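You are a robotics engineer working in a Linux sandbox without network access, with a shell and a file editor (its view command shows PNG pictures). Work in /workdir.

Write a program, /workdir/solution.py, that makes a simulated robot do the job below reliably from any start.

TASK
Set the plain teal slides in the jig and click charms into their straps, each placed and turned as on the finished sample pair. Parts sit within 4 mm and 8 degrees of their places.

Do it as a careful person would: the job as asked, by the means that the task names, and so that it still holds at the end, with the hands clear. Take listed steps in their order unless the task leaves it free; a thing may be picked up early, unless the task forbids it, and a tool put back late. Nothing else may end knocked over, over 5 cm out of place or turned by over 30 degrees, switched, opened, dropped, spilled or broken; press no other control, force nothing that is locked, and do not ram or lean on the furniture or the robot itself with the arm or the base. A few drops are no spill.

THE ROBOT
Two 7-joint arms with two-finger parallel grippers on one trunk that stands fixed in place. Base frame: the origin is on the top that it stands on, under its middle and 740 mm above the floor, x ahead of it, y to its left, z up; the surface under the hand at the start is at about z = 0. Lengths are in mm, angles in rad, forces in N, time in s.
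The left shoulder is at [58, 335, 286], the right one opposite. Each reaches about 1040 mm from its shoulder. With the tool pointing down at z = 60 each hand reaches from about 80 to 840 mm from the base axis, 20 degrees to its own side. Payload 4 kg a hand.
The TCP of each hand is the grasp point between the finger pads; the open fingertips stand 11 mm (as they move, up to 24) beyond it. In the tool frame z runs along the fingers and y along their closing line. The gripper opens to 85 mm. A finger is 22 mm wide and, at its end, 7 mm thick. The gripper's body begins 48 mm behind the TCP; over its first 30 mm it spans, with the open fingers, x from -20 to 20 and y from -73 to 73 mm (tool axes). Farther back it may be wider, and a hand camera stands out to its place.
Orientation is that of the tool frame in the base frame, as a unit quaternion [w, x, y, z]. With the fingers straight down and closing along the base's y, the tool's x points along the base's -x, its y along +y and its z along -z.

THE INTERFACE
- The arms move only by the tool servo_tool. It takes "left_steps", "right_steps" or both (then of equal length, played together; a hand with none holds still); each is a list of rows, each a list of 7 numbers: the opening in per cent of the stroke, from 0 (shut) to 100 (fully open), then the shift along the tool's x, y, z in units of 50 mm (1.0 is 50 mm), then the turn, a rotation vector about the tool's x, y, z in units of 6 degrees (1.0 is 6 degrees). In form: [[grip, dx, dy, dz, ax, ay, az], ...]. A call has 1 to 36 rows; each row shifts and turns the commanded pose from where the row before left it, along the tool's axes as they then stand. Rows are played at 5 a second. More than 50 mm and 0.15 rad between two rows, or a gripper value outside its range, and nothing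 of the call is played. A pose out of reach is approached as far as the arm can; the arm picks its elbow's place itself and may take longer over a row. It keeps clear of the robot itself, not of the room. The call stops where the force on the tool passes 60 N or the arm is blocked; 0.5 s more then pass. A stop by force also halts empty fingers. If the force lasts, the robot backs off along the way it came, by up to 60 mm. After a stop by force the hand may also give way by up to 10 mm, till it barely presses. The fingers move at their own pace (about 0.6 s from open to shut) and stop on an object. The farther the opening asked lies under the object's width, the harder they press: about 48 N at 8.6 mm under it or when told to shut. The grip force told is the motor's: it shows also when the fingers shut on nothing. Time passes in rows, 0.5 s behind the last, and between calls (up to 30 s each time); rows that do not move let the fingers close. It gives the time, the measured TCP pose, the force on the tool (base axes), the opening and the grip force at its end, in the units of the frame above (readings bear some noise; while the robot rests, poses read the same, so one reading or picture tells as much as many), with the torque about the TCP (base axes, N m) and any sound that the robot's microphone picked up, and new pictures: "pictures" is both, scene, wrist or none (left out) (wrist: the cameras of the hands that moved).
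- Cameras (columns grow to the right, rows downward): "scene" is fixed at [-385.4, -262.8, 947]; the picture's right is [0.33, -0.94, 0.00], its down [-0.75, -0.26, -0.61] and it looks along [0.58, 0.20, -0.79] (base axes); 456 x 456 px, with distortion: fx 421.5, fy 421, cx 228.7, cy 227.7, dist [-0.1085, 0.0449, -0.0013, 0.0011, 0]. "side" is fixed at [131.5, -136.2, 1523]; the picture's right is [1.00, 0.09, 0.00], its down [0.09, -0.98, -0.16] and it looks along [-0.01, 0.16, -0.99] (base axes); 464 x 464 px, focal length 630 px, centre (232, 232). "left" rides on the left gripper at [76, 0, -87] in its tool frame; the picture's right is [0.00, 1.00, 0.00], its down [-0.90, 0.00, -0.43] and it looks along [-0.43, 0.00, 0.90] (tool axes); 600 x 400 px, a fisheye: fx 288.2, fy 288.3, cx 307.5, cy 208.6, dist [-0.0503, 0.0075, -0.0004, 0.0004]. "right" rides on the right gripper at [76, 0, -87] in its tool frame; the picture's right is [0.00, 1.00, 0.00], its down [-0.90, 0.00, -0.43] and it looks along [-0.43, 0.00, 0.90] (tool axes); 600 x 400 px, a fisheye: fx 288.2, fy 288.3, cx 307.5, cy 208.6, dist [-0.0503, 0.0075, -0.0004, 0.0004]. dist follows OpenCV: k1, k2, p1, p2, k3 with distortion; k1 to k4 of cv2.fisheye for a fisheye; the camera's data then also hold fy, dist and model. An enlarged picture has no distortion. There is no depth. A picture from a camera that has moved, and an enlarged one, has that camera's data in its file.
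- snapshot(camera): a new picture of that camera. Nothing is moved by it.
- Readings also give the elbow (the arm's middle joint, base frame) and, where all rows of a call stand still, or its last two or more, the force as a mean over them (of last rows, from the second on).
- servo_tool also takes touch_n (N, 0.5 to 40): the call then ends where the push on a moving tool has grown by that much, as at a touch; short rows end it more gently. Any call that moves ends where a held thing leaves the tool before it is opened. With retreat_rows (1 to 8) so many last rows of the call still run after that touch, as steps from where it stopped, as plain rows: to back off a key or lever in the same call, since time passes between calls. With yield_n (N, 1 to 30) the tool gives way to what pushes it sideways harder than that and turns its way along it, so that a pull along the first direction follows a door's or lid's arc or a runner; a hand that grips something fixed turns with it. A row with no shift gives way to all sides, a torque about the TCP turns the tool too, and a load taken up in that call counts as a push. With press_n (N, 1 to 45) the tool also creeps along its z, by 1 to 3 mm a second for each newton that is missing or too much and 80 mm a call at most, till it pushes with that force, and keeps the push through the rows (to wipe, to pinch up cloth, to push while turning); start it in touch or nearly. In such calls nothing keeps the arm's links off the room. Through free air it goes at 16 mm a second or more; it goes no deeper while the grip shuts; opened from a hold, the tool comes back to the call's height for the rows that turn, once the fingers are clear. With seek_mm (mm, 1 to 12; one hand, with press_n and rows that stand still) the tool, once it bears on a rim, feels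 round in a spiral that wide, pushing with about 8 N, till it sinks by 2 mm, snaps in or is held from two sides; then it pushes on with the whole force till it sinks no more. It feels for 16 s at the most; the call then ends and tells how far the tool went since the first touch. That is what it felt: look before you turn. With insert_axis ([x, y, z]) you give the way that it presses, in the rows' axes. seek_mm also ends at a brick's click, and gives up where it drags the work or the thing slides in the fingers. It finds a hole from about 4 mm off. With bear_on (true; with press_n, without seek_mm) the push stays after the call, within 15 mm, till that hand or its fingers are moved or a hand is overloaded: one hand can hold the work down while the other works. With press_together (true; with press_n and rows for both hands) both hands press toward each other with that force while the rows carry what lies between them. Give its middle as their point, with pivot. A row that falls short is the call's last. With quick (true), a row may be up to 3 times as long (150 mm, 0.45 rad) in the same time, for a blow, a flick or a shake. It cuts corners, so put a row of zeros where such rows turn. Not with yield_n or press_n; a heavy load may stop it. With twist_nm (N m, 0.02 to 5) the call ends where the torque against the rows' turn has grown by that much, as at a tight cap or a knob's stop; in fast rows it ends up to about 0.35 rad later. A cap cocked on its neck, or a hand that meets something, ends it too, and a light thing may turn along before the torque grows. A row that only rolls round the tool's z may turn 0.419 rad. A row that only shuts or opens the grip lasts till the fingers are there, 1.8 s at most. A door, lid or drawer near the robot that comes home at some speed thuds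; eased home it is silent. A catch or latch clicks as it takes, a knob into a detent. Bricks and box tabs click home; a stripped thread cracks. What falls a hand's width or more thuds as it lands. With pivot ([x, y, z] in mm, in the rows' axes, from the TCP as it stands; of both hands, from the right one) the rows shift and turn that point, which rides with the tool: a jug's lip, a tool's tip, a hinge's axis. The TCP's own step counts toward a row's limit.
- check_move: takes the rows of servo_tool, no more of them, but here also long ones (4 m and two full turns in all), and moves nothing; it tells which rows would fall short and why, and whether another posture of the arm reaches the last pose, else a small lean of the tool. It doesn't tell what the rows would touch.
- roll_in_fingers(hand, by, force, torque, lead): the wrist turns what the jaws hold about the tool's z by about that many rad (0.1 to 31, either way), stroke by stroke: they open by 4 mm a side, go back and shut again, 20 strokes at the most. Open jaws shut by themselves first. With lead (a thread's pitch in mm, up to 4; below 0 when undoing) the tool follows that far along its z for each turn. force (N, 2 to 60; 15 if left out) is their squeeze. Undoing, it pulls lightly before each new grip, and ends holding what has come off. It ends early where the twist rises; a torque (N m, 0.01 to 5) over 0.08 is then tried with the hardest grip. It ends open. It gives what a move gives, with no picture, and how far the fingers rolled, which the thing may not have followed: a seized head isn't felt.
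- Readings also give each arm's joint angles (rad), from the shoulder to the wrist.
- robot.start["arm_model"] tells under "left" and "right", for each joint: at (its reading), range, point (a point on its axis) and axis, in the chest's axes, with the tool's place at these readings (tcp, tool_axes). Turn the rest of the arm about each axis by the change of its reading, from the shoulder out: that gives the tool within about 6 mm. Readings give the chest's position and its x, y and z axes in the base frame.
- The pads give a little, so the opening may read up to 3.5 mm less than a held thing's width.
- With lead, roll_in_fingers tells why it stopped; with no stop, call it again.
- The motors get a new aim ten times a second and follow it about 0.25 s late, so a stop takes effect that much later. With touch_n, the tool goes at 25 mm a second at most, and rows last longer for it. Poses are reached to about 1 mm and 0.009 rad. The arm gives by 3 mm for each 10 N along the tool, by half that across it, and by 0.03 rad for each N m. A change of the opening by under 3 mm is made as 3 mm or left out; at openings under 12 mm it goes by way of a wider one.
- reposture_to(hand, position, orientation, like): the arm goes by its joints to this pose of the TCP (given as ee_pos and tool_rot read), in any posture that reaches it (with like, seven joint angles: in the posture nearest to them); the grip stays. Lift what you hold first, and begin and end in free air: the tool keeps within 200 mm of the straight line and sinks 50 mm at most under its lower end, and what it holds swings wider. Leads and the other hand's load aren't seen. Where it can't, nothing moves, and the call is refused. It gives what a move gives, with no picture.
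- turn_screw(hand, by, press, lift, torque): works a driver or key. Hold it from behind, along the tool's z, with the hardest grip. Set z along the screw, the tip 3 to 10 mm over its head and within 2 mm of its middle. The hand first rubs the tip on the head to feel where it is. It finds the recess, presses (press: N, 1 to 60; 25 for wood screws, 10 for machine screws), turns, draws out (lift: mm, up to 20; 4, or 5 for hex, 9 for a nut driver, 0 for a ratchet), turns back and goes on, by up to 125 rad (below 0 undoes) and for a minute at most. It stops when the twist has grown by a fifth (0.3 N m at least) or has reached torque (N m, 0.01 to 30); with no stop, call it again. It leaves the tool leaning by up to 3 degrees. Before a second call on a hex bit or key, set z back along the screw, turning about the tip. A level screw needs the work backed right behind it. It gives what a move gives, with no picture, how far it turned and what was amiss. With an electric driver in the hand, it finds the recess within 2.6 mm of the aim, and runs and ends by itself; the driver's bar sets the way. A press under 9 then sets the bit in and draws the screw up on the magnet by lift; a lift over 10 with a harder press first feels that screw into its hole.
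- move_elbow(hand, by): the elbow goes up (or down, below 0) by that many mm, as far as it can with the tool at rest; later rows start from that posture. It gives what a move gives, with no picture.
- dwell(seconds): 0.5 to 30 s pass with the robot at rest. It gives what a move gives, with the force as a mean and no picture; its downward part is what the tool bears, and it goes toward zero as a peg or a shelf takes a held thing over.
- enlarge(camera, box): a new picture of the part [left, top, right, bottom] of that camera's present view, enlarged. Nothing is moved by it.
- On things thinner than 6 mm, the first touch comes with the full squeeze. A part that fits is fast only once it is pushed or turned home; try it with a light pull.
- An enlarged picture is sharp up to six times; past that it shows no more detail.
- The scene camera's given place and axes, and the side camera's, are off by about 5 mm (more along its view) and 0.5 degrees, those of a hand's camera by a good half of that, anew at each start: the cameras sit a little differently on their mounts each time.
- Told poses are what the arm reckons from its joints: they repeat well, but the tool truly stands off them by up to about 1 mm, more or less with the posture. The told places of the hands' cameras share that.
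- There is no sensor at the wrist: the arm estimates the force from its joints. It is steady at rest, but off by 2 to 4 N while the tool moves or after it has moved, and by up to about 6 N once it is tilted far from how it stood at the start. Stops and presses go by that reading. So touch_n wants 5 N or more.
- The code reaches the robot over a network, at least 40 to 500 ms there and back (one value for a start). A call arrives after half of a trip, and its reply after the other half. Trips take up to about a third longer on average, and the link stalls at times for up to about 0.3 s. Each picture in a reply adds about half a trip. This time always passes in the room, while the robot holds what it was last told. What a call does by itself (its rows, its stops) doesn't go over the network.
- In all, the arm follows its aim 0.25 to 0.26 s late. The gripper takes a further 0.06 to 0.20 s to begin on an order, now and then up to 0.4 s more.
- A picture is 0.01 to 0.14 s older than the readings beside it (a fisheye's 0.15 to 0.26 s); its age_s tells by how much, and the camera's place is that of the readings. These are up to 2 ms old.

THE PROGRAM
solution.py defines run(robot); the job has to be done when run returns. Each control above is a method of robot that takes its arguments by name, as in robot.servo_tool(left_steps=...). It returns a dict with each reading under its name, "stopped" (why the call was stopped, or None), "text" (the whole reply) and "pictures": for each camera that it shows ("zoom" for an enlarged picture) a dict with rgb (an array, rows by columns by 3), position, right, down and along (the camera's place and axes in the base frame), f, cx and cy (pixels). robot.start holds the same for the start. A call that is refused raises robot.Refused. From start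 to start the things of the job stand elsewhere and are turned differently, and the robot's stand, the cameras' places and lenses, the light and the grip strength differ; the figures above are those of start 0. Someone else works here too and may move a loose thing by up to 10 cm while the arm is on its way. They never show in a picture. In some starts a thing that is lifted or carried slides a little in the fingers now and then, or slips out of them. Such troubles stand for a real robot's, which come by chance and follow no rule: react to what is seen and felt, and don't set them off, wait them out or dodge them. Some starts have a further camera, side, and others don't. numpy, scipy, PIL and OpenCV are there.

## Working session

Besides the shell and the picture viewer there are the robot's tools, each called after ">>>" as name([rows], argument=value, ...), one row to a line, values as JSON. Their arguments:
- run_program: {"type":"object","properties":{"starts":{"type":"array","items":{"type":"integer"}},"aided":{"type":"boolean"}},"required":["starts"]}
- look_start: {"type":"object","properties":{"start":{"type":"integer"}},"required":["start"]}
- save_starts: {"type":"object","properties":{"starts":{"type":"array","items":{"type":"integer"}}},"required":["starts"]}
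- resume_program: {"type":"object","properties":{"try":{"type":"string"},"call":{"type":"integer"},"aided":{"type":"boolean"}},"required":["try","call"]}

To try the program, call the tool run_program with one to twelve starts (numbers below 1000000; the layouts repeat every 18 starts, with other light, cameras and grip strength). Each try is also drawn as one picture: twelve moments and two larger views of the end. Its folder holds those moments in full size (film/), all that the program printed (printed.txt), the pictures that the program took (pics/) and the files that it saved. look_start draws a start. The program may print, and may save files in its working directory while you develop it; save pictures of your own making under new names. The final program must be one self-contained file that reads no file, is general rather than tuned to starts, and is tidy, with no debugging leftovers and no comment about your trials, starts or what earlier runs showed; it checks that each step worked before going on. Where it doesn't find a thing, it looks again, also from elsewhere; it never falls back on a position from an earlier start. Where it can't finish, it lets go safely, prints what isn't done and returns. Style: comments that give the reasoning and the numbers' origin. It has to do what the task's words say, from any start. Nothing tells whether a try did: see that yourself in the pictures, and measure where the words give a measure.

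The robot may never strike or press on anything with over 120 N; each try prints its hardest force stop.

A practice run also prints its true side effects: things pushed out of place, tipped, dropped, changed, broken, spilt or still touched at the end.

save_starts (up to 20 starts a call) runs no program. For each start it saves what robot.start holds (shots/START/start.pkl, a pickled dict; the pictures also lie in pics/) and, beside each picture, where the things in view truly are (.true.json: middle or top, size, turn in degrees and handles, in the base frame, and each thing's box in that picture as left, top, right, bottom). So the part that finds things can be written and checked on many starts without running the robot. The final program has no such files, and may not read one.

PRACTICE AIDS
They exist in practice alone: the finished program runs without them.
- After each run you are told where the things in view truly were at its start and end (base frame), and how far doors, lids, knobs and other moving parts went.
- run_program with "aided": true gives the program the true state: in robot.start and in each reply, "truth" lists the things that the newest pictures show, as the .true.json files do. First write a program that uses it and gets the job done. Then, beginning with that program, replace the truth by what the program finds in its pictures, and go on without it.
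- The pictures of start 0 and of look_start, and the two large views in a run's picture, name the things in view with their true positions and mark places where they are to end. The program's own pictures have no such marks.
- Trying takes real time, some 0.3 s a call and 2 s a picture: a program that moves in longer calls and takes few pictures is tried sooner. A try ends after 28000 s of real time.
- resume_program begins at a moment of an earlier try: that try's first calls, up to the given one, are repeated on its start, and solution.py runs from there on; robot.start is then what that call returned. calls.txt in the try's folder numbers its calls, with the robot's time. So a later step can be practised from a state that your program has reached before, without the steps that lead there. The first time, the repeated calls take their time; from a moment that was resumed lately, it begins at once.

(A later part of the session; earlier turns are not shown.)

```bash
cd /workdir && cat dev/p8_job.py
```

```text
# ---------------------------------------------------------------------------------------------
# The job
# ---------------------------------------------------------------------------------------------

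class Socket:
    """A hole in a plain slide, with the charm that the sample has there."""

    def __init__(self, slides, side, shape, place):
        self.slides, self.side, self.shape = slides, side, shape
        self.places = place @ flat_pose(0, 0, 0, np.arange(shape.symmetry) * 2 * np.pi / shape.symmetry)
        self.face = edges_of([carry(place, at_height(shape.outline, HEAD))], 1.0)
        self.name = f"the {shape.name} charm on the {Slide.FEET[side].lower()} slide"

    @property
    def goals(self):
        return self.slides[self.side].pose @ self.places

    def offset(self, pose):
        """How far a charm is from its place here, in mm and in degrees."""
        off = inv(self.goals) @ pose
        return norm(pos(off[0])), deg(norm(rotvec(rot(off))).min())

    def distance_to(self, points, far):
        """Once filled it counts as a solid, which goes wherever its slide goes."""
        if self.side not in self.slides:
            return np.full(len(points), float(far))
        return Charm(self.shape, self.goals[0]).distance_to(points, far)


class Job:
    ATTEMPTS = 6
    PROUD = 1.2     # a peg drops into the strap until the head is this far above it
    LEVEL = (3, 3, 0.01), (1e-4, 1e-4, 0.02)    # how far a thing that stands flat may be off

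    def __init__(self, robot):
        self.link, self.room = Link(robot), Room()
        self.hands = [Hand(self.link, self.room, name) for name in ("left", "right")]
        self.survey, self.planner = Survey(self.room, self.hands), Planner(self.room, self.hands)
        self.jig = self.rack = None
        self.slides, self.samples, self.seated = {}, {}, set()      # by side
        self.charms, self.sockets = [], []      # those that are still loose, and still open
        self.filled = {side: [] for side in Slide.FEET}
        self.subject = None     # the thing that is being handled
        self.last_seen = None   # where a thing was that has to be looked for again
        self.lost = {}          # by shape: where a charm was last lost from sight

    # ---- knowing where things are

    def look_round(self):
        survey = self.survey
        for hand in self.hands:
            hand.park()
        ahead = np.array([330.0, 0, 0])     # the middle of what both hands can reach
        for hand in self.hands:
            if not hand.calibrate():    # the pads may stand out better against the table
                with suppress(Trouble):
                    survey.make_way(hand)
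                    hand.inspect(ahead, 200, 450)
                    hand.calibrate()
        with suppress(Trouble):
            survey.scan(ahead, 400, 480)
        self.jig = survey.find("jig", survey.jig_at, ahead)
        middle = pos(self.jig.pose)
        while len(self.slides) + len(self.samples) < 4:
            self.find_slide(middle)
        for sample in self.samples.values():
            self.room.add(Solid(sample.pose, (-118, -69, 0), (118, 69, MAT)))
        with suppress(Trouble):     # the job can be done without these two
            self.rack = survey.find("rack", survey.rack_at, middle)
        with suppress(Trouble):
            survey.find("sign", survey.sign_at, pos(self.samples[-1].pose))
        for side, sample in self.samples.items():
            self.sockets += [Socket(self.slides, side, *item) for item in survey.read_sample(sample)]
        # Wide shapes go in first, while the fingers have room on the strap.
        self.sockets.sort(key=lambda socket: list(SHAPES).index(socket.shape.name))
        for shape in SHAPES.values():
            with suppress(Trouble):
                self.find_charms(shape, middle)
        if self.rack:
            for hole in carry(self.rack.pose, Rack.HOLES[self.rack.taken]):
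                if self.room.distance(hole[None] + MIDDLE, (self.rack,)) > 0:
                    self.room.add(Rod(hole, hole + (HEAD + 1) * EZ, 15))    # a charm for other work

    def find_slide(self, near):
        slide = self.survey.find("slide", self.survey.slide_at, near)
        if slide.finished and slide.side not in self.samples:
            self.samples[slide.side] = slide
        else:
            self.slides[slide.side], slide.riders = slide, self.filled[slide.side]
            self.find_tilt(self.survey.views[-1], slide)
        note("slide", slide.side, slide.finished, pos(slide.pose), deg(yaw_of(slide.pose)), slide.pose[:3, 2] * 57.3)

    def find_lost_slides(self):
        while len(self.slides) < len(Slide.FEET):
            self.find_slide(self.look_again())

    def find_tilt(self, view, slide):
        """Fits a slide anew, now with its charms.  After a slip it may lean on the jig or on its fellow."""
        fits = search_flat(slide.edges, view, pos(slide.pose) + Slide.LIP * EZ, pos(slide.pose)[2])
        level = next((pose for pose, _ in fits if abs(yaw_of(inv(pose) @ slide.pose)) < rad(12)), slide.pose)
        slide.pose, strap = level, carry(level, HOLES).mean(0)
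        sight = (view.eye - strap) / (view.eye - strap)[2]
        most, best = self.refit(view, slide, self.LEVEL), slide.pose
        if self.room.distance(carry(level, slide.skin), (slide, *slide.riders, *self.hands)).min() > 8:
            return
        for tilt in sorted(grid((0, -8, 8, -18, 18), (0, -6, 6, -14, 14), [0]), key=norm):
            if most > 0.7 and norm(tilt) > 11:      # the right pose shows 0.75 to 0.9 of its edges
                break
            R = rot(level) @ from_rotvec(rad(tilt))
            pose = pose_of(R, strap - R @ HOLES.mean(0))
            slide.pose = moved(pose, sight * (pos(level)[2] - carry(pose, slide.skin)[:, 2].min()))
            if (share := self.refit(view, slide, (6, 0.1))) > most + 0.03 and slide.leaning:
                most, best = share, slide.pose
        slide.pose = best

    def loose(self, shape):
        return [charm for charm in self.charms if charm.shape is shape]

    def charms_at(self, slide):
        """The loose charms that lie in a slide, or too near it for a finger and its backing."""
        return [charm for charm in self.charms if slide.distance_to(carry(charm.pose, charm.skin)).min() < 20
                and not any(socket.offset(charm.pose)[0] < 3.5 for socket in self.sockets)]

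    def find_charms(self, shape, near):
        """Finds as many of a shape as the open holes ask for."""
        while len(self.loose(shape)) < sum(socket.shape is shape for socket in self.sockets):
            self.charms.append(self.survey.find(shape.name, partial(self.survey.charm_at, shape), near))

    def forget(self, thing):
        """A thing that slipped, toppled or was moved has to be found anew."""
        self.last_seen, self.subject = pos(thing.pose) * (1, 1, 0), None
        for known in (self.room.solids, self.survey.bases, self.charms):
            if thing in known:
                known.remove(thing)
        if isinstance(thing, Slide):
            del self.slides[thing.side]
            self.seated.discard(thing.side)
        else:
            self.lost[thing.shape] = self.last_seen

    def look_again(self):
        """Looks round where the lost thing was, farther than the 100 mm that it may have been moved."""
        near = pos(self.jig.pose) if self.last_seen is None else self.last_seen
        self.last_seen = None
        self.survey.start_afresh()
        with suppress(Trouble):
            self.survey.scan(near, 170, 380)
        return near

    def find_lost_charms(self, shape):
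        """One that is nowhere to be seen may have rolled under a strap; the nearer slide is tried first."""
        try:
            self.find_charms(shape, self.look_again())
        except Missing:
            if shape in self.lost and self.seated:
                slides = [self.slides[side] for side in self.seated]
                self.tip_out(min(slides, key=lambda slide: norm(pos(slide.pose) - self.lost[shape])))
                return self.find_lost_charms(shape)
            self.lost.pop(shape, None)
            if not self.loose(shape):
                raise

    def refit(self, view, thing, doubt, edges=None):
        """Corrects a thing's pose by one picture; returns the share of its edges seen, or else 0."""
        # Charms and holes have crisp edges; the rounded ones of the larger things are less sure.
        crisp = isinstance(thing, Charm) or edges is not None
        reaches = (3, 2, 1.2, 0.7, 0.6) if crisp else (6, 4, 2.5, 1.5, 1.5)
        without = (thing,) if crisp else (thing, *thing.riders)

        def visible(_, pose):
            e = thing.edges(view, pose) if edges is None else edges
            points = carry(pose, e[:, :3])
            sight = points[:, None] + unit(view.eye - points)[:, None] * np.arange(1.5, 90, 2.5)[:, None]
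            return e[view.shows(points) & (self.room.distance(sight, without, 5.0).min(1) > 0.4)]

        if len(visible(view, thing.pose)) < 20:     # hidden: what was known has to do
            note("refit", thing, "hidden")
            return 0.5
        pose, share = thing.pose, 0.0
        for aside in [(0, 0), *circle(2.8, n=6)]:   # a fit may lock on to the wrong edges
            start = moved(thing.pose, rot(view.pose)[:, :2] @ aside)
            fit = fit_pose(visible, [view], start, reaches, doubt, thing.pose)
            if fit[1] > share + 0.03:
                pose, share = fit
            if share > 0.8:
                break
        # One picture tells distance poorly, to about 1.5 mm: trust only what goes beyond that.
        if isinstance(thing, Charm):
            ray = unit(pos(pose) - view.eye)
            pose = moved(pose, -ray * np.clip(0.7 * ray @ (pos(pose) - pos(thing.pose)), -1.5, 1.5))
        note("refit", thing, pos(pose) - pos(thing.pose), deg(rotvec(rot(pose) @ rot(thing.pose).T)), round(share, 2), len(visible(view, pose)), np.array(aside))
        keep(view, visible(view, pose), pose)
        if share <= 0.5:    # no more than chance gives
            return 0.0
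        thing.pose = pose
        return share

    def confirm(self, hand, thing):
        """Makes sure that a charm or a slide is where it is thought to be, and how exactly."""
        if isinstance(thing, Charm):
            there = self.refit(hand.look(carry(thing.pose, MIDDLE[None])[0], 24), thing, (2, 0.3))
        else:
            there = self.refit(hand.look(carry(thing.pose, HOLES).mean(0), 70), thing, (4, 0.05))
        if not there:
            raise Trouble(f"the {thing.name} is not where it was")
        if hand.load is thing:
            hand.grasp = inv(hand.pose) @ thing.pose

    # ---- handling

    def take(self, hold, thing):
        hand, self.subject = hold.hand, thing
        hand.width = hold.width
        note("take", thing, hand.name, round(hold.score, 2), "lean", deg(np.arccos(-0.99999 * (thing.pose @ hold.pose)[2, 2])).round(), "width", round(hold.width, 1))
        self.survey.make_way(hand)
        hand.set_opening(hold.width + SPARE)
        hand.travel(thing.pose @ hold.pose @ shift(0, 0, -thing.STANDOFF))
        self.confirm(hand, thing)
        goal = thing.pose @ hold.pose
        hand.go_straight(goal @ shift(0, 0, -thing.STANDOFF / 2))
        if (short := hand.feel_to(goal)) > 2.5:
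            raise Trouble(f"the fingers met something {short:.1f} mm short of the {thing.name}")
        for opening in thing.SQUEEZES:
            hand.set_opening(opening)
            if hand.read("gripper_force") > 15:
                break
        note("shut", short, hand.gap, hand.read("gripper_force"))
        if not (hand.holding and hold.width - hold.give < hand.gap < hold.width + 3.5):
            raise Trouble(f"the fingers shut to {hand.gap:.1f} mm on the {thing.name}")
        hand.load, hand.grasp = thing, inv(hand.pose) @ thing.pose

    def pick_up(self, hold, thing):
        """Takes a thing and lifts it; returns where it was."""
        self.take(hold, thing)
        place = thing.pose
        hold.hand.go_straight(moved(hold.hand.pose, LIFT * EZ), step=10)
        return place

    def release(self, hand):
        back = shift(0, 0, -hand.load.STANDOFF)
        hand.let_go()
        hand.go_straight(hand.pose @ back, step=12)

    def carry_aside(self, hand, poses, radius):
        """Takes what a hand holds to a free spot; returns the spot and the tool's poses there."""
        for spot, tools in islice(self.planner.free_spots(hand, poses, radius), 4):
            with suppress(NoWay):
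                hand.travel(tools[0])
                return spot, tools
        raise NoWay(f"there is no free place for the {hand.load.name}")

    def set_down(self, hand):
        """Lays what a hand holds on another part of the table; failing that, where it is."""
        thing = hand.load
        attitude = turn(EZ, yaw_of(thing.pose)) if isinstance(thing, Slide) else rot(thing.pose)
        skin = thing.skin @ attitude.T
        with suppress(NoWay):
            self.carry_aside(hand, pose_of(attitude[None], (20 - skin[:, 2].min()) * EZ), norm(skin[:, :2]).max())
        hand.feel_to(moved(hand.pose, -EZ * (carry(thing.pose, thing.skin)[:, 2].min() + 1)))
        self.release(hand)
        self.forget(thing)

    # ---- the slides

    def pocket(self, side):
        """Where a slide should be.  The arm gives as it presses, which drags the slide away from
        the robot by about 0.3 mm a charm; so it starts that much nearer."""
        return moved(self.jig.pocket(side), -0.3 * (len(HOLES) - len(self.filled[side])) * EX)

    def misfit(self, slide):
        """A slide's pose in its pocket.  One picture shows both, so the camera's errors cancel."""
        self.subject, slide.pose = slide, flat_pose(*pos(slide.pose)[:2], Jig.TOP, yaw_of(slide.pose))
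        view, = self.survey.look(pos(slide.pose) + Slide.LIP * EZ, 135, 300)
        if not (self.refit(view, slide, self.LEVEL) and self.refit(view, self.jig, self.LEVEL)):
            raise Trouble(f"the {slide.name} is not to be seen in its pocket")
        self.subject = None
        off = inv(self.pocket(slide.side)) @ slide.pose
        note("misfit", slide, pos(off), deg(yaw_of(off)), "abs", pos(slide.pose), pos(self.jig.pose))
        return off

    def slide_hold(self, slide, *places, lean=None):
        """The best hold that also suits those places, or else one that only takes the slide."""
        for stops in ([slide.pose, *places], [slide.pose]):
            if holds := self.planner.slide_holds(slide, stops, lean):
                return holds[0]
        raise Trouble(f"no hand reaches the {slide.name}")

    def lower_slide(self, hand, goal):
        """Sets the held slide in its pocket; True if it went down into it."""
        slide = hand.load
        hand.travel(moved(goal, LIFT * EZ) @ inv(hand.grasp))
        by_strap = abs(hand.grasp[1, 0]) > 0.7      # the fingers close along the slide
        slide.squash = hand.gap / np.ptp(STRAP_ENDS) if by_strap else 1.0
        self.confirm(hand, slide)
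        slide.squash = 1.0
        tool = goal @ inv(hand.grasp)
        hand.go_straight(moved(tool, 9 * EZ), step=10)
        short = hand.feel_to(moved(tool, -3 * EZ))
        note("seat short", short)
        self.release(hand)
        slide.pose, self.subject = goal, None
        return short < 5.5      # on the rim it stands 5 mm higher

    def move_slide(self, slide, off):
        """Lifts a slide into its pocket, by its misfit if that is known; True if it went down into it."""
        hold = self.slide_hold(slide, self.pocket(slide.side))
        start = self.pick_up(hold, slide)
        if len(hold.places) == 1:       # the other hand has to finish this
            self.set_down(hold.hand)
            return False
        goal = hold.places[1] if off is None else flat_pose(*pos(start)[:2], Jig.TOP, yaw_of(start)) @ inv(off)
        return self.lower_slide(hold.hand, goal)

    def tip_out(self, slide):
        """Tips a slide, toes down, until what lies in it falls over its lip; then puts it back.

        The hand leans over the heel at first, so that it need not lean as far the other way.
        """
        hold = self.slide_hold(slide, lean=rad(-30))
        self.seated.discard(slide.side)
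        place = self.pick_up(hold, slide)
        tilts = pose_of(turn(EY, rad([30, 65, 100])), 20 * EZ) @ shift(-slide.high[0], 0, 0)
        self.last_seen, tools = self.carry_aside(hold.hand, tilts, 40)
        for tool in tools[[1, 2, 1]]:
            hold.hand.travel(tool)
        self.lower_slide(hold.hand, place)

    def nudge(self, slide):
        """Shifts a slide on the pocket's floor, which is more exact than lifting it again."""
        hold, motion = self.slide_hold(slide), self.pocket(slide.side) @ inv(slide.pose)
        self.take(hold, slide)
        hold.hand.feel_to(motion @ hold.hand.pose)
        self.release(hold.hand)
        slide.pose, self.subject = self.pocket(slide.side), None

    def seat(self, side):
        """Sets a slide in its pocket.  That has some play, so a look has to find it in the middle."""
        down, marks = True, np.vstack([HOLES, np.zeros(3)])
        for allowed in np.linspace(2.4, 3.2, 7):    # of the job's 4 mm; a look errs by about 0.7
            self.find_lost_slides()
            slide, off = self.slides[side], None
            error = norm(carry(slide.pose, marks) - carry(self.pocket(side), marks)).max()
            if error < 12 and not slide.leaning:
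                off = self.misfit(slide)
                error = norm(carry(off, marks) - marks).max()
            if off is None or not down or error > 6:
                down = self.move_slide(slide, off)
            elif error > allowed:
                self.nudge(slide)
            else:
                self.seated.add(side)
                if slide not in self.survey.bases:
                    self.survey.bases.append(slide)
                return
        raise Trouble(f"the {Slide.FEET[side].lower()} slide won't sit in its pocket")

    # ---- the charms

    def insert(self, hand, base, goal):
        """Stands the held charm in a hole of a strap or of the rack."""
        charm, place, snaps = hand.load, inv(base.pose) @ goal, self.link.snaps
        hand.travel(moved(goal, LIFT * EZ) @ inv(hand.grasp))
        self.confirm(hand, charm)
        view = hand.look(pos(goal), 52)
        if not self.refit(view, base, self.LEVEL, base.RINGS):
            if base is not self.rack:
                self.seated.discard(base.side)
            raise Trouble("the hole is not where it was")
        # The peg's tip finds the hole from 1.5 mm off.  A miss is likeliest along the line of sight.
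        sight = unit((pos(goal) - view.eye) * (1, 1, 0))
        for aside in [np.zeros(3), *(turn(EZ, rad([0, 180, 60, 240, 120, 300])) @ sight * 2.4)]:
            tool = moved(base.pose @ place, aside) @ inv(hand.grasp)
            hand.go_straight(moved(tool, (PEG + 4) * EZ), step=10)
            short = hand.feel_to(tool)
            if PEG - 3 < short < PEG - 0.5:     # the tip is in, and its taper rubs on the rim
                note("insert rubs", short)
                short = hand.feel_to(tool, force=14)
            note("insert short", short, hand.read("force"), aside)
            if short < PEG - 3:
                break
            hand.go_straight(moved(hand.pose, 6 * EZ))
        else:
            raise Trouble(f"the {charm.name} missed its hole")
        self.release(hand)
        charm.snapped = self.link.snaps > snaps     # a light fit may go home at once
        charm.pose = moved(base.pose @ place, EZ * self.PROUD * (base is not self.rack))
        self.confirm(hand, charm)
        self.subject = None

    def rack_places(self):
        """Upright poses in the rack's roomiest holes."""
        if not self.rack:
            return []
        holes = carry(self.rack.pose, Rack.HOLES)
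        room = self.room.distance(holes + 30 * EZ, (self.rack, *self.hands), 90.0)
        free = self.room.distance(holes + MIDDLE, (self.rack, *self.hands)) > 20
        best = [i for i in np.argsort(-room) if free[i]][:3]
        return list(pose_of(turn(EZ, np.arange(8) * np.pi / 4)[:, None], holes[best]).reshape(-1, 4, 4))

    def in_rack(self, charm):
        return charm.pose[2, 2] > 0.95 and norm(carry(self.rack.pose, Rack.HOLES) - pos(charm.pose)).min() < 4

    def hand_over(self, charm, give, take, meeting):
        self.pick_up(give, charm)
        give.hand.travel(meeting @ inv(give.hand.grasp))
        self.take(take, charm)
        self.release(give.hand)
        give.hand.park()

    def best_hold(self, charms, grips, *stops):
        """The best hold on any of these charms, with that charm; or None."""
        options = [(hold, charm) for charm in charms
                   for hold in self.planner.holds(charm, grips(charm), [charm.pose], *stops)[:1]]
        return max(options, key=lambda option: option[0].score, default=None)

    def move_aside(self, charms):
        """Lays one of these charms on the open table, or else does something for more room round it."""
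        if option := self.best_hold(charms, pinches):
            note("plan: relocate")
            self.pick_up(*option)
            return self.set_down(option[0].hand)
        pairs = [(slide, charm) for slide in self.slides.values() for charm in self.charms_at(slide) if charm in charms]
        if not pairs:   # bare table beside it may give the hand more room
            self.survey.scan(pos(charms[0].pose), 240, 450)
            raise Trouble(f"the fingers find no room round the {charms[0].name}")
        slide, charm = min(pairs, key=lambda pair: len(pair[0].riders))
        if slide.bears(charm):
            note("plan: tip out", slide)
            self.forget(charm)
            return self.tip_out(slide)
        note("plan: take out", slide)
        hold = self.slide_hold(slide)
        self.pick_up(hold, slide)
        self.set_down(hold.hand)
        self.find_lost_slides()
        self.forget(charm)      # it may have leant on the slide

    def bring(self, socket, charms):
        """Takes one of these charms to the socket, or else a step nearer to it."""
        targets = [(self.slides[socket.side], socket.goals), (self.rack, self.rack_places())]
        for base, goals in targets:
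            loose = [charm for charm in charms if base is not self.rack or not self.in_rack(charm)]
            if option := self.best_hold(loose, lambda charm: head_grips(charm.shape, 45), goals):
                hold, charm = option
                note("plan: direct to", base)
                self.pick_up(hold, charm)
                return self.insert(hold.hand, base, hold.places[1])
        for (base, goals), charm in product(targets, charms):
            if plan := self.planner.handover(charm, goals):
                note("plan: handover to", base)
                self.hand_over(charm, *plan)
                return self.insert(plan[1].hand, base, plan[1].places[0])
        self.move_aside(charms)

    def press(self, charm):
        """Pushes a charm home with shut fingertips, by steps, until it snaps."""
        level = pose_of(p=carry(charm.pose, (HEAD + EMBLEM) * EZ[None])[0])
        tools = pose_of(turn(EZ, np.arange(12) * np.pi / 6) @ DOWN, fingertip(0) * EZ)
        holds = self.planner.feasible([Hold(0, None, tool, 0, 0, [moved(level, 3 * EZ)]) for tool in tools], charm)
        if not holds:
            raise Trouble(f"no hand can press the {charm.name}")
        hold = max(holds, key=lambda hold: hold.score - min(1, hold.hand.error(level @ hold.pose) / 200))
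        hand, touch, snaps, self.subject = hold.hand, level @ hold.pose, self.link.snaps, charm
        self.survey.make_way(hand)
        hand.width = 0.0
        hand.set_opening(0)
        hand.travel(moved(touch, 12 * EZ))
        hand.feel_to(moved(touch, -3 * EZ))
        for force in (20, 28, 36, 45):      # push fits take 5 to 45 N
            if self.link.snaps <= snaps:
                hand.play(hand.aim[None], rest=5, press_n=force)
                note("press", force, (pos(hand.pose) - pos(touch)).round(1), hand.read("force"), self.link.snaps - snaps)
        # The aim has crept on below the tool, so part of the way back only takes up the slack.
        hand.play(straight(hand.aim, moved(hand.aim, 50 * EZ), 10), rest=1)
        if self.link.snaps <= snaps:
            raise Trouble(f"the {charm.name} did not click")
        self.subject = None

    def fill(self, socket):
        for _ in range(12):
            self.find_lost_slides()
            if self.last_seen is not None or not self.loose(socket.shape):
                self.find_lost_charms(socket.shape)
            if socket.side not in self.seated:
                if in_the_way := self.charms_at(Slide(self.pocket(socket.side), socket.side)):
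                    self.move_aside(in_the_way)
                    continue
                self.seat(socket.side)
            charms = self.loose(socket.shape)
            near = [charm for charm in charms if socket.offset(charm.pose)[0] < 20]
            if near:
                distance, angle = socket.offset(near[0].pose)
                note("offset", round(distance, 1), round(angle, 1))
                if distance < 3.5 and angle < 5:
                    if not near[0].snapped:
                        self.press(near[0])
                    self.charms.remove(near[0])
                    self.sockets.remove(socket)
                    self.room.solids[self.room.solids.index(near[0])] = socket
                    self.filled[socket.side].append(socket)
                    return
            self.bring(socket, near or charms)
        raise Trouble(f"{socket.name} won't sit right")

    # ---- the whole

    def recover(self):
        """After a mishap: nothing stays in the hands, and nothing is taken for known."""
        for hand in sorted(self.hands, key=lambda hand: hand.load is not None):
            for _ in range(2):
                with suppress(Trouble):
                    if hand.load and hand.holding:
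                        self.set_down(hand)
            with suppress(Trouble):
                if not hand.parked and hand.clearance(hand.pose[None])[0] < 15:
                    hand.let_go()
                    hand.go_straight(hand.pose @ shift(0, 0, -45))
            hand.load = None
        if self.subject:
            self.forget(self.subject)

    def persist(self, step, *arguments):
        for attempt in range(self.ATTEMPTS):
            self.planner.whim = 0.6 * attempt
            try:
                return step(*arguments)
            except Trouble as trouble:
                print(f"Setback: {trouble}.")
                self.recover()
                if isinstance(trouble, Missing):
                    return

    def press_again(self):
        """If a charm was heard to pop out, they are pressed in turn; True once all have snapped."""
        filled = sum(self.filled.values(), [])
        for socket in filled:
            if self.link.snaps < len(filled) and socket.side in self.seated:
                with suppress(Trouble):
                    self.press(Charm(socket.shape, socket.goals[0]))
                self.subject = None
        return self.link.snaps >= len(filled)

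    def check(self, side):
        """Compares a finished slide with its sample, by the job's 4 mm and 8 degrees."""
        if len(self.filled[side]) < len(HOLES):
            return
        charms = self.survey.read_strap(self.slides[side].pose)
        for socket in self.filled[side]:
            # Two views tell height only to about 2.5 mm; the click has vouched for that.
            poses = [flat_pose(*pos(charm.pose)[:2], pos(socket.goals)[0, 2], yaw_of(charm.pose))
                     for charm in charms if charm.shape is socket.shape]
            note("check", socket.shape.name, np.array([socket.offset(pose) for pose in poses]))
            if not any(distance < 4 and angle < 8 for distance, angle in map(socket.offset, poses)):
                yield f"{socket.name} is not as on the sample"

    def work(self):
        """Does what can be done, and returns what is left."""
        self.look_round()
        # The nearer slide goes first, so that the other one need not be carried over it.
        sides = sorted(self.slides, key=lambda side: norm(pos(self.slides[side].pose) - pos(self.jig.pose)))
        for side in sides:
            self.persist(self.seat, side)
        for socket in self.sockets * 2:     # what fails at first may succeed once other charms are gone
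            if socket in self.sockets:
                note("=====", socket.name)
                self.persist(self.fill, socket)
        self.seated.clear()     # the pegs may have shifted the slides
        for side in sides:
            self.persist(self.seat, side)
        left = [] if self.press_again() else ["a charm has popped out again"]
        left += [f"the {Slide.FEET[side].lower()} slide is not in the jig" for side in sides if side not in self.seated]
        left += [f"{socket.name} is not clicked in" for socket in self.sockets]
        return left + [fault for side in self.seated for fault in self.check(side)]


def run(robot):
    job, left = Job(robot), ["the job was broken off"]
    try:
        left = job.work()
    except Trouble as trouble:
        left = [f"the job was broken off, as {trouble}"]
    finally:
        job.recover()
        for hand in job.hands:
            hand.park()
        print("Not done: " + "; ".join(left) + "." if left else "Both slides are finished.")
```

```bash
cd /workdir && ls runs | tail -30; ls runs/036_start69; wc -l runs/036_start*/printed.txt; cat dev/d_drop.py dev/d_dev.py
```

```text
031_start41
031_start42
031_start44
031_start46
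031_start48
032_start39
033_start50
033_start51
033_start52
033_start53
033_start54
033_start55
033_start56
033_start57
033_start58
033_start61
033_start63
033_start64
034_start61
035_start61
036_start65
036_start66
036_start67
036_start68
036_start69
036_start70
036_start71
036_start72
036_start75
036_start76
calls.txt
film
film.png
pics
printed.txt
solution.py
views.pkl
  1398 runs/036_start65/printed.txt
  1005 runs/036_start66/printed.txt
   525 runs/036_start67/printed.txt
   512 runs/036_start68/printed.txt
   822 runs/036_start69/printed.txt
   904 runs/036_start70/printed.txt
   929 runs/036_start71/printed.txt
   675 runs/036_start72/printed.txt
   736 runs/036_start75/printed.txt
   265 runs/036_start76/printed.txt
  7771 total


# ---- dev only: forced drops, to exercise the recovery
LIMIT = 3200
DROP = dict(n=0, rng=None, slide=0)
def let_fall(job, hand, pose, label):
    thing = hand.load
    try: hand.travel(pose @ inv(hand.grasp))
    except NoWay: note('no way to drop', label); return
    note('@@@ DROP', thing, label, pos(pose))
    hand.set_opening(hand.gap + (12 if isinstance(thing, Charm) else 30))
    hand.load = None
    job.link.call('dwell', seconds=1.0)
    raise Trouble('forced drop')
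def rng_of(job):
    if DROP['rng'] is None:
        DROP['rng'] = np.random.default_rng(int(abs(job.hands[0].lens['f']) * 1000 + abs(job.hands[0].lens['rgb'].sum())) % 2 ** 31)
    return DROP['rng']
_insert = Job.insert
def insert(self, hand, base, goal):
    rng = rng_of(self)
    if base is not self.rack:
        DROP['n'] += 1
        if DROP['n'] in (1, 6):
            sample = self.samples[base.side].pose
            spots = dict(heel=base.pose @ shift(-75, 0, 0), waist=base.pose @ shift(-35, 15, 0), behind=base.pose @ shift(-18, 0, 0),
                         toe=base.pose @ shift(88, 0, 0), strap=base.pose @ shift(33, 0, 0), gap=self.jig.pose @ shift(-40, 0, 9),
                         gap2=self.jig.pose @ shift(30, 0, 9), outer=base.pose @ shift(-40, 52 * base.side, 0), sample=sample @ shift(-60, 0, 9),
                         rack=self.rack.pose @ shift(-25, 0, 0))
            label = ['gap', 'gap2', 'behind', 'toe', 'toe'][rng.integers(5)]
            p = pos(spots[label]) + np.r_[rng.normal(size=2) * 3, 0]; p[2] = 100
            let_fall(self, hand, pose_of(from_rotvec(rng.normal(size=3) * 0.12) @ rot(goal), p), label)
    return _insert(self, hand, base, goal)
Job.insert = insert
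_pick_up = Job.pick_up
def pick_up(self, hold, thing):
    place = _pick_up(self, hold, thing); rng = rng_of(self)
    if isinstance(thing, Slide) and len(hold.places) > 1:
        DROP['slide'] += 1
        if False:
            p = between(place, hold.places[1], rng.uniform(0.55, 0.95))
            let_fall(self, hold.hand, moved(p, (75 - pos(p)[2]) * EZ), 'slide')
    return place
Job.pick_up = pick_up
_look_again = Job.look_again
def look_again(self):
    r = _look_again(self)
    for t in DEV.get('truth', []):
        if ('charm' in t['name'] or 'plain' in t['name']) and 'rack' not in t['name'] and np.hypot(*(np.array(t['centre'][:2]) - r[:2])) < 130 and abs(t['centre'][2] - 70) > 1.5:
            note('    truth', t['name'], t['centre'], t.get('yaw'), t.get('tilt'))
    return r
Job.look_again = look_again
_tip_out = Job.tip_out
def tip_out(self, slide):
    note('TIP OUT', slide, len(slide.riders))
    _tip_out(self, slide); note('   tipped at', self.last_seen)
Job.tip_out = tip_out


# ---- dev only
import pickle, time, traceback, os
np.set_printoptions(precision=1, suppress=True, linewidth=200)
LIMIT = 2200
DEV = dict(link=None, n=0, calls=0, t0=time.time(), views=[])
def note(*a):
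    print('%4d %5.0f' % (DEV['calls'], DEV['link'].state['clock'] if DEV['link'] else 0), *[getattr(x, 'name', type(x).__name__) if isinstance(x, Solid) else x for x in [round(float(y), 2) if isinstance(y, float) else y for y in a]], flush=True)
def keep(view, e, pose):
    DEV['views'].append(dict(call=DEV['calls'], rgb=cv2.imencode('.jpg', np.clip(view.rgb, 0, 255).astype(np.uint8), [1, 93])[1], f=view.f, c=view.centre, cam=view.pose, e=e, pose=pose))
_call = Link.call
def call(self, control, **k):
    DEV['link'] = self; DEV['calls'] += 1
    if self.state['clock'] > LIMIT: raise RuntimeError('dev time limit')
    r = _call(self, control, **k)
    if r.get('truth') and control == 'enlarge': DEV['truth'] = r['truth']
    h = [l for l in r['text'].split('\n') if 'heard' in l]
    if r.get('stopped') and 'as was asked' not in str(r['stopped']) or h: note('  >', control, r.get('stopped'), h)
    return r
Link.call = call
_look = Hand.look
def look(self, point, radius):
    v = _look(self, point, radius); keep(v, None, point); return v
Hand.look = look
_inspect = Hand.inspect
def inspect(self, point, radius, distance, others=()):
    try: v = _inspect(self, point, radius, distance, others)
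    except Trouble as t: note('inspect failed', self.name, point, round(radius), t); raise
    if radius > 60: note('inspect', self.name, point, round(radius))
    return v
Hand.inspect = inspect
_search_flat = search_flat
def search_flat(edges, view, centre, z):
    f = _search_flat(edges, view, centre, z); note('flat', pos(f[0][0]), deg(yaw_of(f[0][0])).round(1), [round(float(s), 2) for _, s in f]); return f
def truth(*words):
    for t in DEV.get('truth', []):
        if all(w in t['name'] for w in words): note('    truth', t['name'], t['centre'], t.get('yaw'), t.get('tilt'))
_misfit = Job.misfit
def misfit(self, slide):
    try: return _misfit(self, slide)
    finally: truth('plain', Slide.FEET[slide.side].lower())
Job.misfit = misfit
_confirm = Job.confirm
def confirm(self, hand, thing):
    try: return _confirm(self, hand, thing)
    except Trouble:
        note('    thought', pos(thing.pose)); truth(thing.name.split()[0]); raise
Job.confirm = confirm
_mount_error = mount_error
def mount_error(view, gap):
    r = _mount_error(view, gap); note('calibrate', pos(r[0]), r[1]); return r
_run = run
def run(robot):
    try: _run(robot)
    except Exception: traceback.print_exc(); print(traceback.format_exc())
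    finally:
        note('real', round(time.time() - DEV['t0']), 'cpu', round(time.process_time()))
        pickle.dump(DEV['views'], open('views.pkl', 'wb'))
```

```bash
cd /workdir && grep -v -E "refit|inspect |flat |offset|shut " runs/036_start69/printed.txt | cut -c1-190 | sed -n 1,260p
```

```text
   7     7 calibrate [-4.9  3.9 -5.3] 1.0
   8     7 calibrate [ 0.5 -0.3 -2.9] 1.0
  18    23 slide -1 False [203.4 211.8  -0. ] -4.23 [-0.  -0.  57.3]
  21    27 slide 1 True [526.7  47.   -0. ] -0.3 [-0.  -0.  57.3]
  24    30 slide -1 True [525.4 -60.    0. ] -0.63 [ 0.   0.  57.3]
  30    38 slide 1 False [320.8 395.9  -0. ] 39.85 [-0.  -0.  57.3]
  38    62 sign [ 524. -184.    0.] -4.0 0.2056886
  42    68 sign [ 532. -224.    0.] 0.0 0.7347357
  49    76 strap [96.  95.6 92.8 98.1] flower charm fish charm heart charm star charm
  49    76 sample [('flower', -150.2), ('fish', -90.0), ('heart', -90.0), ('star', -18.1)] -0.12
  55    88 strap [60.9 70.8 56.8 64. ] fish charm heart charm star charm flower charm
  61    97 strap [95.8 98.3 95.6 97.9] fish charm heart charm star charm flower charm
  61    97 sample [('fish', -90.3), ('heart', -90.1), ('star', -90.0), ('flower', -150.0)] -0.27
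  67   109 charm heart [ 238. -332.   10.] 0.64 [ 241.5 -333.1    7.1] [-0.5  0.5  0.7]
  73   126 charm heart [ 228. -314.   10.] 0.77 [ 228.3 -308.4   10. ] [-0.1 -1.  -0. ]
  79   148 charm flower [80. 56. 12.] 0.63 [84.7 57.6  8.1] [-0.  0.  1.]
  87   169 charm flower [  80. -102.   12.] 0.58 [ 84.3 -99.9   8. ] [ 0. -0.  1.]
  94   185 charm star [  62. -250.   10.] 0.65 [  61.4 -247.6    7.8] [-0.  0.  1.]
 100   198 charm star [112. -46.  10.] 0.51 [113.9 -44.4   7.9] [0. 0. 1.]
 108   217 charm fish [ 446. -202.   10.] 0.83 [ 443.3 -202.1    7.7] [ 1.  -0.2 -0. ]
 116   240 charm fish [  12. -102.   10.] 0.65 [   5.3 -100.4    6.9] [ 1.  -0.3  0. ]
 116   240 take right slide right -0.24 lean 0.0 width 78.0
 136   286 seat short 5.49
 141   292 misfit right slide [ 0.9 -1.   0. ] 0.2 abs [260.3 -60.4   9. ] [261.6  -6.4  -0. ]
 141   292     truth plain teal right-foot slide [260.0, -59.0, 39.0] -90.0 0
 141   292 take left slide left -0.49 lean 11.0 width 78.0
 158   323 seat short 3.82
 163   329 misfit left slide [8. 0. 0.] -0.38 abs [266.6  46.9   9. ] [260.7  -6.1  -0. ]
 163   329     truth plain teal left-foot slide [266.0, 47.0, 39.0] -90.0 0
 163   329 take left slide left -0.1 lean 0.0 width 78.0
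 177   353 seat short 3.45
 182   359 misfit left slide [ 2.5 -0.5  0. ] -0.4 abs [260.8  46.6   9. ] [260.5  -6.   -0. ]
 182   359     truth plain teal left-foot slide [261.0, 47.0, 39.0] -90.0 0
 182   359 take left slide left -0.09 lean 0.0 width 78.0
 196   382 misfit left slide [ 1.2 -0.8  0. ] 0.48 abs [260.1  46.3   9. ] [261.1  -5.9  -0. ]
 196   382     truth plain teal left-foot slide [260.0, 47.0, 39.0] -90.0 0
 196   382 ===== the heart charm on the left slide
 196   382 plan: direct to left slide
 196   382 take heart charm left 0.23 lean 46.0 width 23.0
 206   402 @@@ DROP heart charm behind [244.   50.1 100. ]
Setback: forced drop.
 214   413     truth plain teal left-foot slide [260.0, 47.0, 39.0] -90.0 0
 214   413     truth plain teal right-foot slide [260.0, -59.0, 39.0] -90.0 0
 214   413     truth heart charm [245.0, 42.0, 35.0] -38.0 89
 220   419 charm heart [242.6  38.1  35. ] 0.63 [243.5  43.   36.9] [-0.6 -0.8  0. ]
 220   419 plan: handover to left slide
 220   419 take heart charm left 0.75 lean 0.0 width 6.0
 230   445   > servo_tool stopped in row 8 (left hand): the held thing left the tool; the commanded pose is now the measured one []
Setback: something slipped out of the left hand.
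 237   456     truth heart charm [288.0, -231.0, 21.0] -94.0 90
 237   456     truth fish charm [444.0, -201.0, 7.0] 78.0 90
 237   456     truth cloud charm [365.0, -236.0, 15.0] -150.0 0
 237   456     truth leaf charm [315.0, -185.0, 15.0] -75.0 0
 243   463 charm heart [ 285.5 -235.3   20. ] 0.72 [ 288.9 -231.4   22. ] [-1.   0.1 -0. ]
 243   463 plan: handover to left slide
 243   463 take heart charm left 0.86 lean 0.0 width 6.0
 257   500 take heart charm right 1.68 lean 45.0 width 20.5
 276   532 insert short 2.3 [-0.5 -1.9  4.6] [0. 0. 0.]
 285   546   > servo_tool None ['heard: snap']
 285   546 press 20 [ 0.3 -0.1 -2.3] [-1.1 -4.5 21.1] 1
 286   548 ===== the heart charm on the right slide
 286   548 plan: tip out left slide
 286   548 TIP OUT left slide 1
 286   548 take left slide right -0.48 lean 31.0 width 70
 294   567   > servo_tool None ['heard: pop']
 319   618     thought [265.9  46.9  38.9]
 319   618     truth plain teal left-foot slide [267.0, 44.0, 59.0] -94.0 10
 319   618     truth finished left-foot sample [525.0, 48.0, 38.0] -90.0 0
Setback: the left slide is not where it was.
 331   641     truth plain teal left-foot slide [501.0, 300.0, 30.0] -49.0 0
 331   641     truth heart charm [548.0, 322.0, 61.0] -60.0 0
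 334   644 slide 1 False [501.6 301.1  -0. ] 40.8 [ 0.   0.  57.3]
 338   651     truth plain teal right-foot slide [260.0, -59.0, 39.0] -90.0 0
 344   657 charm heart [424.  88.  10.] 0.85 [425.4  87.7  12.4] [ 0. -0. -1.]
 344   657 plan: handover to right slide
 344   657 take heart charm right -0.12 lean 30.0 width 6.0
 356   696 take heart charm left 1.95 lean 75.0 width 21.4
 357   698 unreachable [441.4 216.8 125.2] [-0.  -1.  -0.3] [-0.4  1.   0.   1.9 -1.   1.4 -2.9] 0.18 [-8.7]
Setback: the left hand can't reach a pose.
 374   728 charm heart [284. 278.  10.] 0.84 [284.1 281.4   8. ] [-0.6 -0.8  0. ]
 374   728 plan: handover to right slide
 374   728 take heart charm right 0.46 lean 15.0 width 6.0
 387   767 take heart charm left 1.92 lean 45.0 width 20.5
 409   805 insert short 1.25 [-0.8 -0.2  3.4] [0. 0. 0.]
 418   819 press 20 [-0.1 -1.  -0.9] [-3.4  4.  19.8] 0
 419   821   > servo_tool None ['heard: snap']
 419   821 press 28 [-0.1 -0.6 -2. ] [-5.5  4.4 26.7] 1
 420   823 ===== the flower charm on the left slide
 420   823 take left slide left -0.34 lean 8.0 width 70
 433   845     thought [260.1  46.2  38.8]
 433   845     truth plain teal left-foot slide [264.0, 49.0, 63.0] -88.0 11
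 433   845     truth finished left-foot sample [525.0, 48.0, 38.0] -90.0 0
Setback: the left slide is not where it was.
 442   861     truth plain teal left-foot slide [501.0, 301.0, 30.0] -46.0 0
 442   861     truth heart charm [546.0, 325.0, 61.0] -56.0 0
 445   863 slide 1 False [499.9 302.8  -0. ] 44.19 [-0.  -0.  57.3]
 445   863 take left slide left -0.45 lean 13.0 width 70
 457   883     thought [258.6  46.6  38.3]
 457   883     truth plain teal left-foot slide [262.0, 49.0, 62.0] -88.0 9
 457   883     truth finished left-foot sample [525.0, 48.0, 38.0] -90.0 0
Setback: the left slide is not where it was.
 466   897     truth plain teal left-foot slide [500.0, 302.0, 30.0] -45.0 0
 466   897     truth heart charm [545.0, 327.0, 61.0] -56.0 0
 469   900 slide 1 False [498.9 304.3  -0. ] 44.56 [-0.  -0.  57.3]
 469   900 take left slide left -0.64 lean 0.0 width 70
 482   926     thought [257.7  47.5  40.2]
 482   926     truth plain teal left-foot slide [258.0, 48.0, 72.0] -91.0 1
 482   926     truth finished left-foot sample [525.0, 48.0, 38.0] -90.0 0
Setback: the left slide is not where it was.
 491   942     truth plain teal left-foot slide [500.0, 300.0, 30.0] -46.0 0
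 491   942     truth heart charm [546.0, 324.0, 61.0] -57.0 0
 494   944 slide 1 False [500.7 299.9  -0. ] 44.21 [-0.  -0.  57.3]
 494   944 take left slide left -0.61 lean 0.0 width 70
 506   964     thought [258.4  47.3  39. ]
 506   964     truth plain teal left-foot slide [257.0, 47.0, 71.0] -91.0 1
 506   964     truth finished left-foot sample [525.0, 48.0, 38.0] -90.0 0
Setback: the left slide is not where it was.
 515   980     truth plain teal left-foot slide [499.0, 299.0, 30.0] -45.0 0
 515   980     truth heart charm [544.0, 323.0, 61.0] -56.0 0
 518   983 slide 1 False [499.4 298.5  -0. ] 44.83 [-0.  -0.  57.3]
 518   983 take left slide left -0.56 lean 0.0 width 70
 531  1009     thought [259.   46.6  38.6]
 531  1009     truth plain teal left-foot slide [261.0, 45.0, 69.0] -91.0 1
 531  1009     truth finished left-foot sample [525.0, 48.0, 38.0] -90.0 0
Setback: the left slide is not where it was.
 540  1026     truth plain teal left-foot slide [503.0, 302.0, 30.0] -46.0 0
 540  1026     truth heart charm [548.0, 326.0, 61.0] -56.0 0
 543  1030 slide 1 False [501.  303.9  -0. ] 44.27 [-0.  -0.  57.3]
 543  1030 take left slide right -0.94 lean 20.0 width 70
 558  1061     thought [259.7  46.1  38.7]
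 558  1061     truth plain teal left-foot slide [262.0, 47.0, 70.0] -89.0 4
 558  1061     truth finished left-foot sample [525.0, 48.0, 38.0] -90.0 0
Setback: the left slide is not where it was.
 563  1072 ===== the flower charm on the right slide
 569  1083     truth plain teal left-foot slide [503.0, 300.0, 30.0] -89.0 0
 569  1083     truth heart charm [552.0, 287.0, 61.0] -100.0 0
 572  1086 slide 1 False [500.1 301.3  -0. ] 0.82 [-0.   0.  57.3]
 572  1086 plan: direct to right slide
 572  1086 take flower charm left 1.86 lean 1.0 width 21.3
 586  1129 insert short 1.63 [-0.4  2.3  2.1] [0. 0. 0.]
 594  1140   > servo_tool None ['heard: snap']
 594  1140 press 20 [ 0.3 -0.  -2. ] [-3.3  6.  18.9] 1
 595  1142 ===== the star charm on the left slide
 595  1142 take left slide left -0.35 lean 8.0 width 70
 607  1163     thought [257.8  46.8  38.3]
 607  1163     truth plain teal left-foot slide [263.0, 49.0, 58.0] -88.0 15
 607  1163     truth finished left-foot sample [525.0, 48.0, 38.0] -90.0 0
Setback: the left slide is not where it was.
 616  1179     truth plain teal left-foot slide [492.0, 293.0, 30.0] -47.0 0
 616  1179     truth heart charm [537.0, 316.0, 61.0] -57.0 0
 619  1182 slide 1 False [490.  294.2  -0. ] 43.49 [-0.   0.  57.3]
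 619  1182 take left slide left -0.48 lean 13.0 width 70
 631  1203     thought [258.8  46.9  38.9]
 631  1203     truth plain teal left-foot slide [262.0, 48.0, 63.0] -89.0 9
 631  1203     truth finished left-foot sample [525.0, 48.0, 38.0] -90.0 0
Setback: the left slide is not where it was.
 640  1218     truth plain teal left-foot slide [501.0, 301.0, 30.0] -45.0 0
 640  1218     truth heart charm [546.0, 326.0, 61.0] -56.0 0
 643  1221 slide 1 False [499.6 303.3  -0. ] 44.72 [-0.  -0.  57.3]
 643  1221 take left slide left -0.45 lean 8.0 width 70
 657  1250     thought [259.3  47.3  38.9]
 657  1250     truth plain teal left-foot slide [257.0, 48.0, 71.0] -90.0 3
 657  1250     truth finished left-foot sample [525.0, 48.0, 38.0] -90.0 0
Setback: the left slide is not where it was.
 666  1266     truth plain teal left-foot slide [499.0, 298.0, 30.0] -45.0 0
 666  1266     truth heart charm [544.0, 323.0, 62.0] -56.0 0
 669  1268 slide 1 False [498.8 297.8  -0. ] 44.75 [-0.  -0.  57.3]
 669  1268 take left slide right -0.83 lean 22.0 width 70
 685  1302     thought [260.2  47.1  40.1]
 685  1302     truth plain teal left-foot slide [262.0, 44.0, 66.0] -90.0 7
 685  1302     truth finished left-foot sample [525.0, 48.0, 38.0] -90.0 0
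Setback: the left slide is not where it was.
 689  1312   > servo_tool None ['heard: thud']
 695  1323     truth plain teal left-foot slide [503.0, 300.0, 30.0] -46.0 0
 698  1326 slide 1 False [502.7 298.8  -0. ] 44.33 [-0.  -0.  57.3]
 698  1326 take left slide left -0.48 lean 10.0 width 70
 702  1332     thought [502.7 298.8  -0. ]
 702  1332     truth plain teal left-foot slide [503.0, 300.0, 30.0] -46.0 0
 702  1332     truth finished left-foot sample [525.0, 48.0, 38.0] -90.0 0
Setback: the left slide is not where it was.
 706  1338     truth plain teal left-foot slide [503.0, 300.0, 30.0] -46.0 0
 709  1341 slide 1 False [502.7 299.2  -0. ] 44.01 [-0.  -0.  57.3]
 709  1341 take left slide left -0.7 lean 10.0 width 70
 724  1374 seat short 2.9
 730  1383 misfit left slide [1.9 1.6 0. ] -0.66 abs [259.9  51.7   9. ] [259.8  -2.9  -0. ]
 730  1383     truth plain teal left-foot slide [261.0, 50.0, 39.0] -91.0 0
 730  1383 take left slide right -0.46 lean 13.0 width 70
 748  1420 misfit left slide [ 0.  -1.7  0. ] 0.84 abs [257.4  45.3   9. ] [258.7  -6.   -0. ]
 748  1420     truth plain teal left-foot slide [259.0, 46.0, 39.0] -89.0 0
 748  1420 plan: direct to left slide
 748  1420 take star charm right 1.17 lean 2.0 width 22.9
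 763  1472 insert short 2.18 [ 1.9 -5.3  4.2] [0. 0. 0.]
 771  1486 press 20 [ 0.2 -0.  -0.9] [ 0.1 -7.5 19.8] 0
 772  1488   > servo_tool None ['heard: snap']
 772  1488 press 28 [ 0.2 -0.  -1.9] [-2.2 -9.9 27.5] 1
 773  1490 ===== the star charm on the right slide
 773  1490 plan: direct to right slide
 773  1490 take star charm left 0.46 lean 30.0 width 24.0
 785  1525 @@@ DROP star charm toe [347.9 -54.2 100. ]
Setback: forced drop.
 793  1539     truth plain teal right-foot slide [260.0, -59.0, 39.0] -90.0 0
 793  1539     truth star charm [310.0, -37.0, 37.0] 76.0 163
 818  1576 charm star [317.6  70.7  75. ] 0.0
 829  1594 charm star [317.6  70.7  75. ] 0.0
 840  1614 charm star [317.6  70.7  75. ] 0.0
 849  1628 charm star [317.6  70.7  75. ] 0.0
 860  1648 charm star [317.6  70.7  75. ] 0.0
 869  1663 charm star [319.5  71.6  75. ] 0.0
 878  1675 charm star [295.7  61.6  75. ] 0.0
 889  1693 charm star [295.7  61.6  75. ] 0.83 [310.7  61.1  76.4] [-0.  0.  1.]
 889  1693 plan: direct to right slide
 889  1693 take star charm right 1.1 lean 1.0 width 22.9
 899  1716   > servo_tool stopped in row 7 (right hand): the held thing left the tool; the commanded pose is now the measured one []
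Setback: something slipped out of the right hand.
 905  1724     truth plain teal left-foot slide [244.0, 59.0, 46.0] -149.0 0
 905  1724     truth plain teal right-foot slide [249.0, -78.0, 45.0] -101.0 8
 905  1724     truth star charm [283.0, 22.0, 77.0] -149.0 0
 905  1724     truth heart charm [267.0, -62.0, 73.0] -100.0 8
 905  1724     truth flower charm [303.0, -69.0, 73.0] -40.0 8
 905  1724     truth star charm [301.0, -75.0, 38.0] 67.0 172
 911  1729 charm star [278.3  21.   75. ] 0.76 [282.1  22.5  77.3] [-0.  0.  1.]
 911  1729 plan: direct to right slide
 911  1729 take star charm left 1.62 lean 1.0 width 23.0
Setback: the hole is not where it was.
 927  1768   > servo_tool stopped in row 12 (left hand): the force on the tool passed its limit at 60 N (the readings are from after the stop); the commanded pose is now the measured one ['h
 929  1769   > servo_tool stopped in row 4 (left hand): the force on the tool passed its limit at 60 N (the readings are from after the stop); the commanded pose is now the measured one []
 933  1775     truth plain teal left-foot slide [479.0, 220.0, 30.0] -48.0 0
 933  1775     truth star charm [507.0, 266.0, 62.0] -43.0 0
 939  1780 charm star [504. 260.  10.] 0.0
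 948  1794 charm star [518. 258.  10.] 0.0
 957  1809 charm star [490. 262.  10.] 0.0
 972  1830 charm star [520. 244.  10.] 0.0
 981  1844 charm star [506. 246.  10.] 0.0
 990  1858 charm star [492. 248.  10.] 0.0
1002  1878 charm star [518. 258.  10.] 0.0
1011  1891 charm star [520. 290.  10.] 0.0
1020  1904 charm star [492. 262.  10.] 0.0
1029  1919 charm star [506. 292.  10.] 0.0
1040  1940 charm star [504. 254.  10.] 0.0
1040  1940 TIP OUT left slide 2
1040  1940 take left slide right -0.78 lean 22.0 width 70
1046  1956     thought [257.1  48.2   9. ]
1046  1956     truth plain teal left-foot slide [479.0, 220.0, 30.0] -48.0 0
1046  1956     truth finished left-foot sample [525.0, 47.0, 38.0] -90.0 0
Setback: the left slide is not where it was.
1064  1982 slide 1 False [476.6 221.8  -0. ] 42.5 [-0.  -0.  57.3]
1092  2021 charm star [ 326.4 -168.3   20. ] 0.0
1114  2056 charm star [ 326.4 -168.3   20. ] 0.0
1123  2070 charm star [ 299.6 -204.7   20. ] 0.0
1138  2096 charm star [ 290.2 -170.8   20. ] 0.0
Setback: no star is to be seen.
1141  2102 ===== the fish charm on the left slide
1141  2102 take left slide right -0.2 lean 0.0 width 70
1153  2127     thought [256.9  46.6  39.9]
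1153  2127     truth plain teal left-foot slide [261.0, 48.0, 70.0] -89.0 1
1153  2127     truth finished left-foot sample [525.0, 47.0, 38.0] -90.0 0
Setback: the left slide is not where it was.
1163  2148     truth plain teal left-foot slide [470.0, 304.0, 30.0] -44.0 0
1163  2148     truth star charm [496.0, 351.0, 62.0] -33.0 0
1166  2150 slide 1 False [470.3 305.4  -0. ] 46.16 [-0.  -0.  57.3]
```

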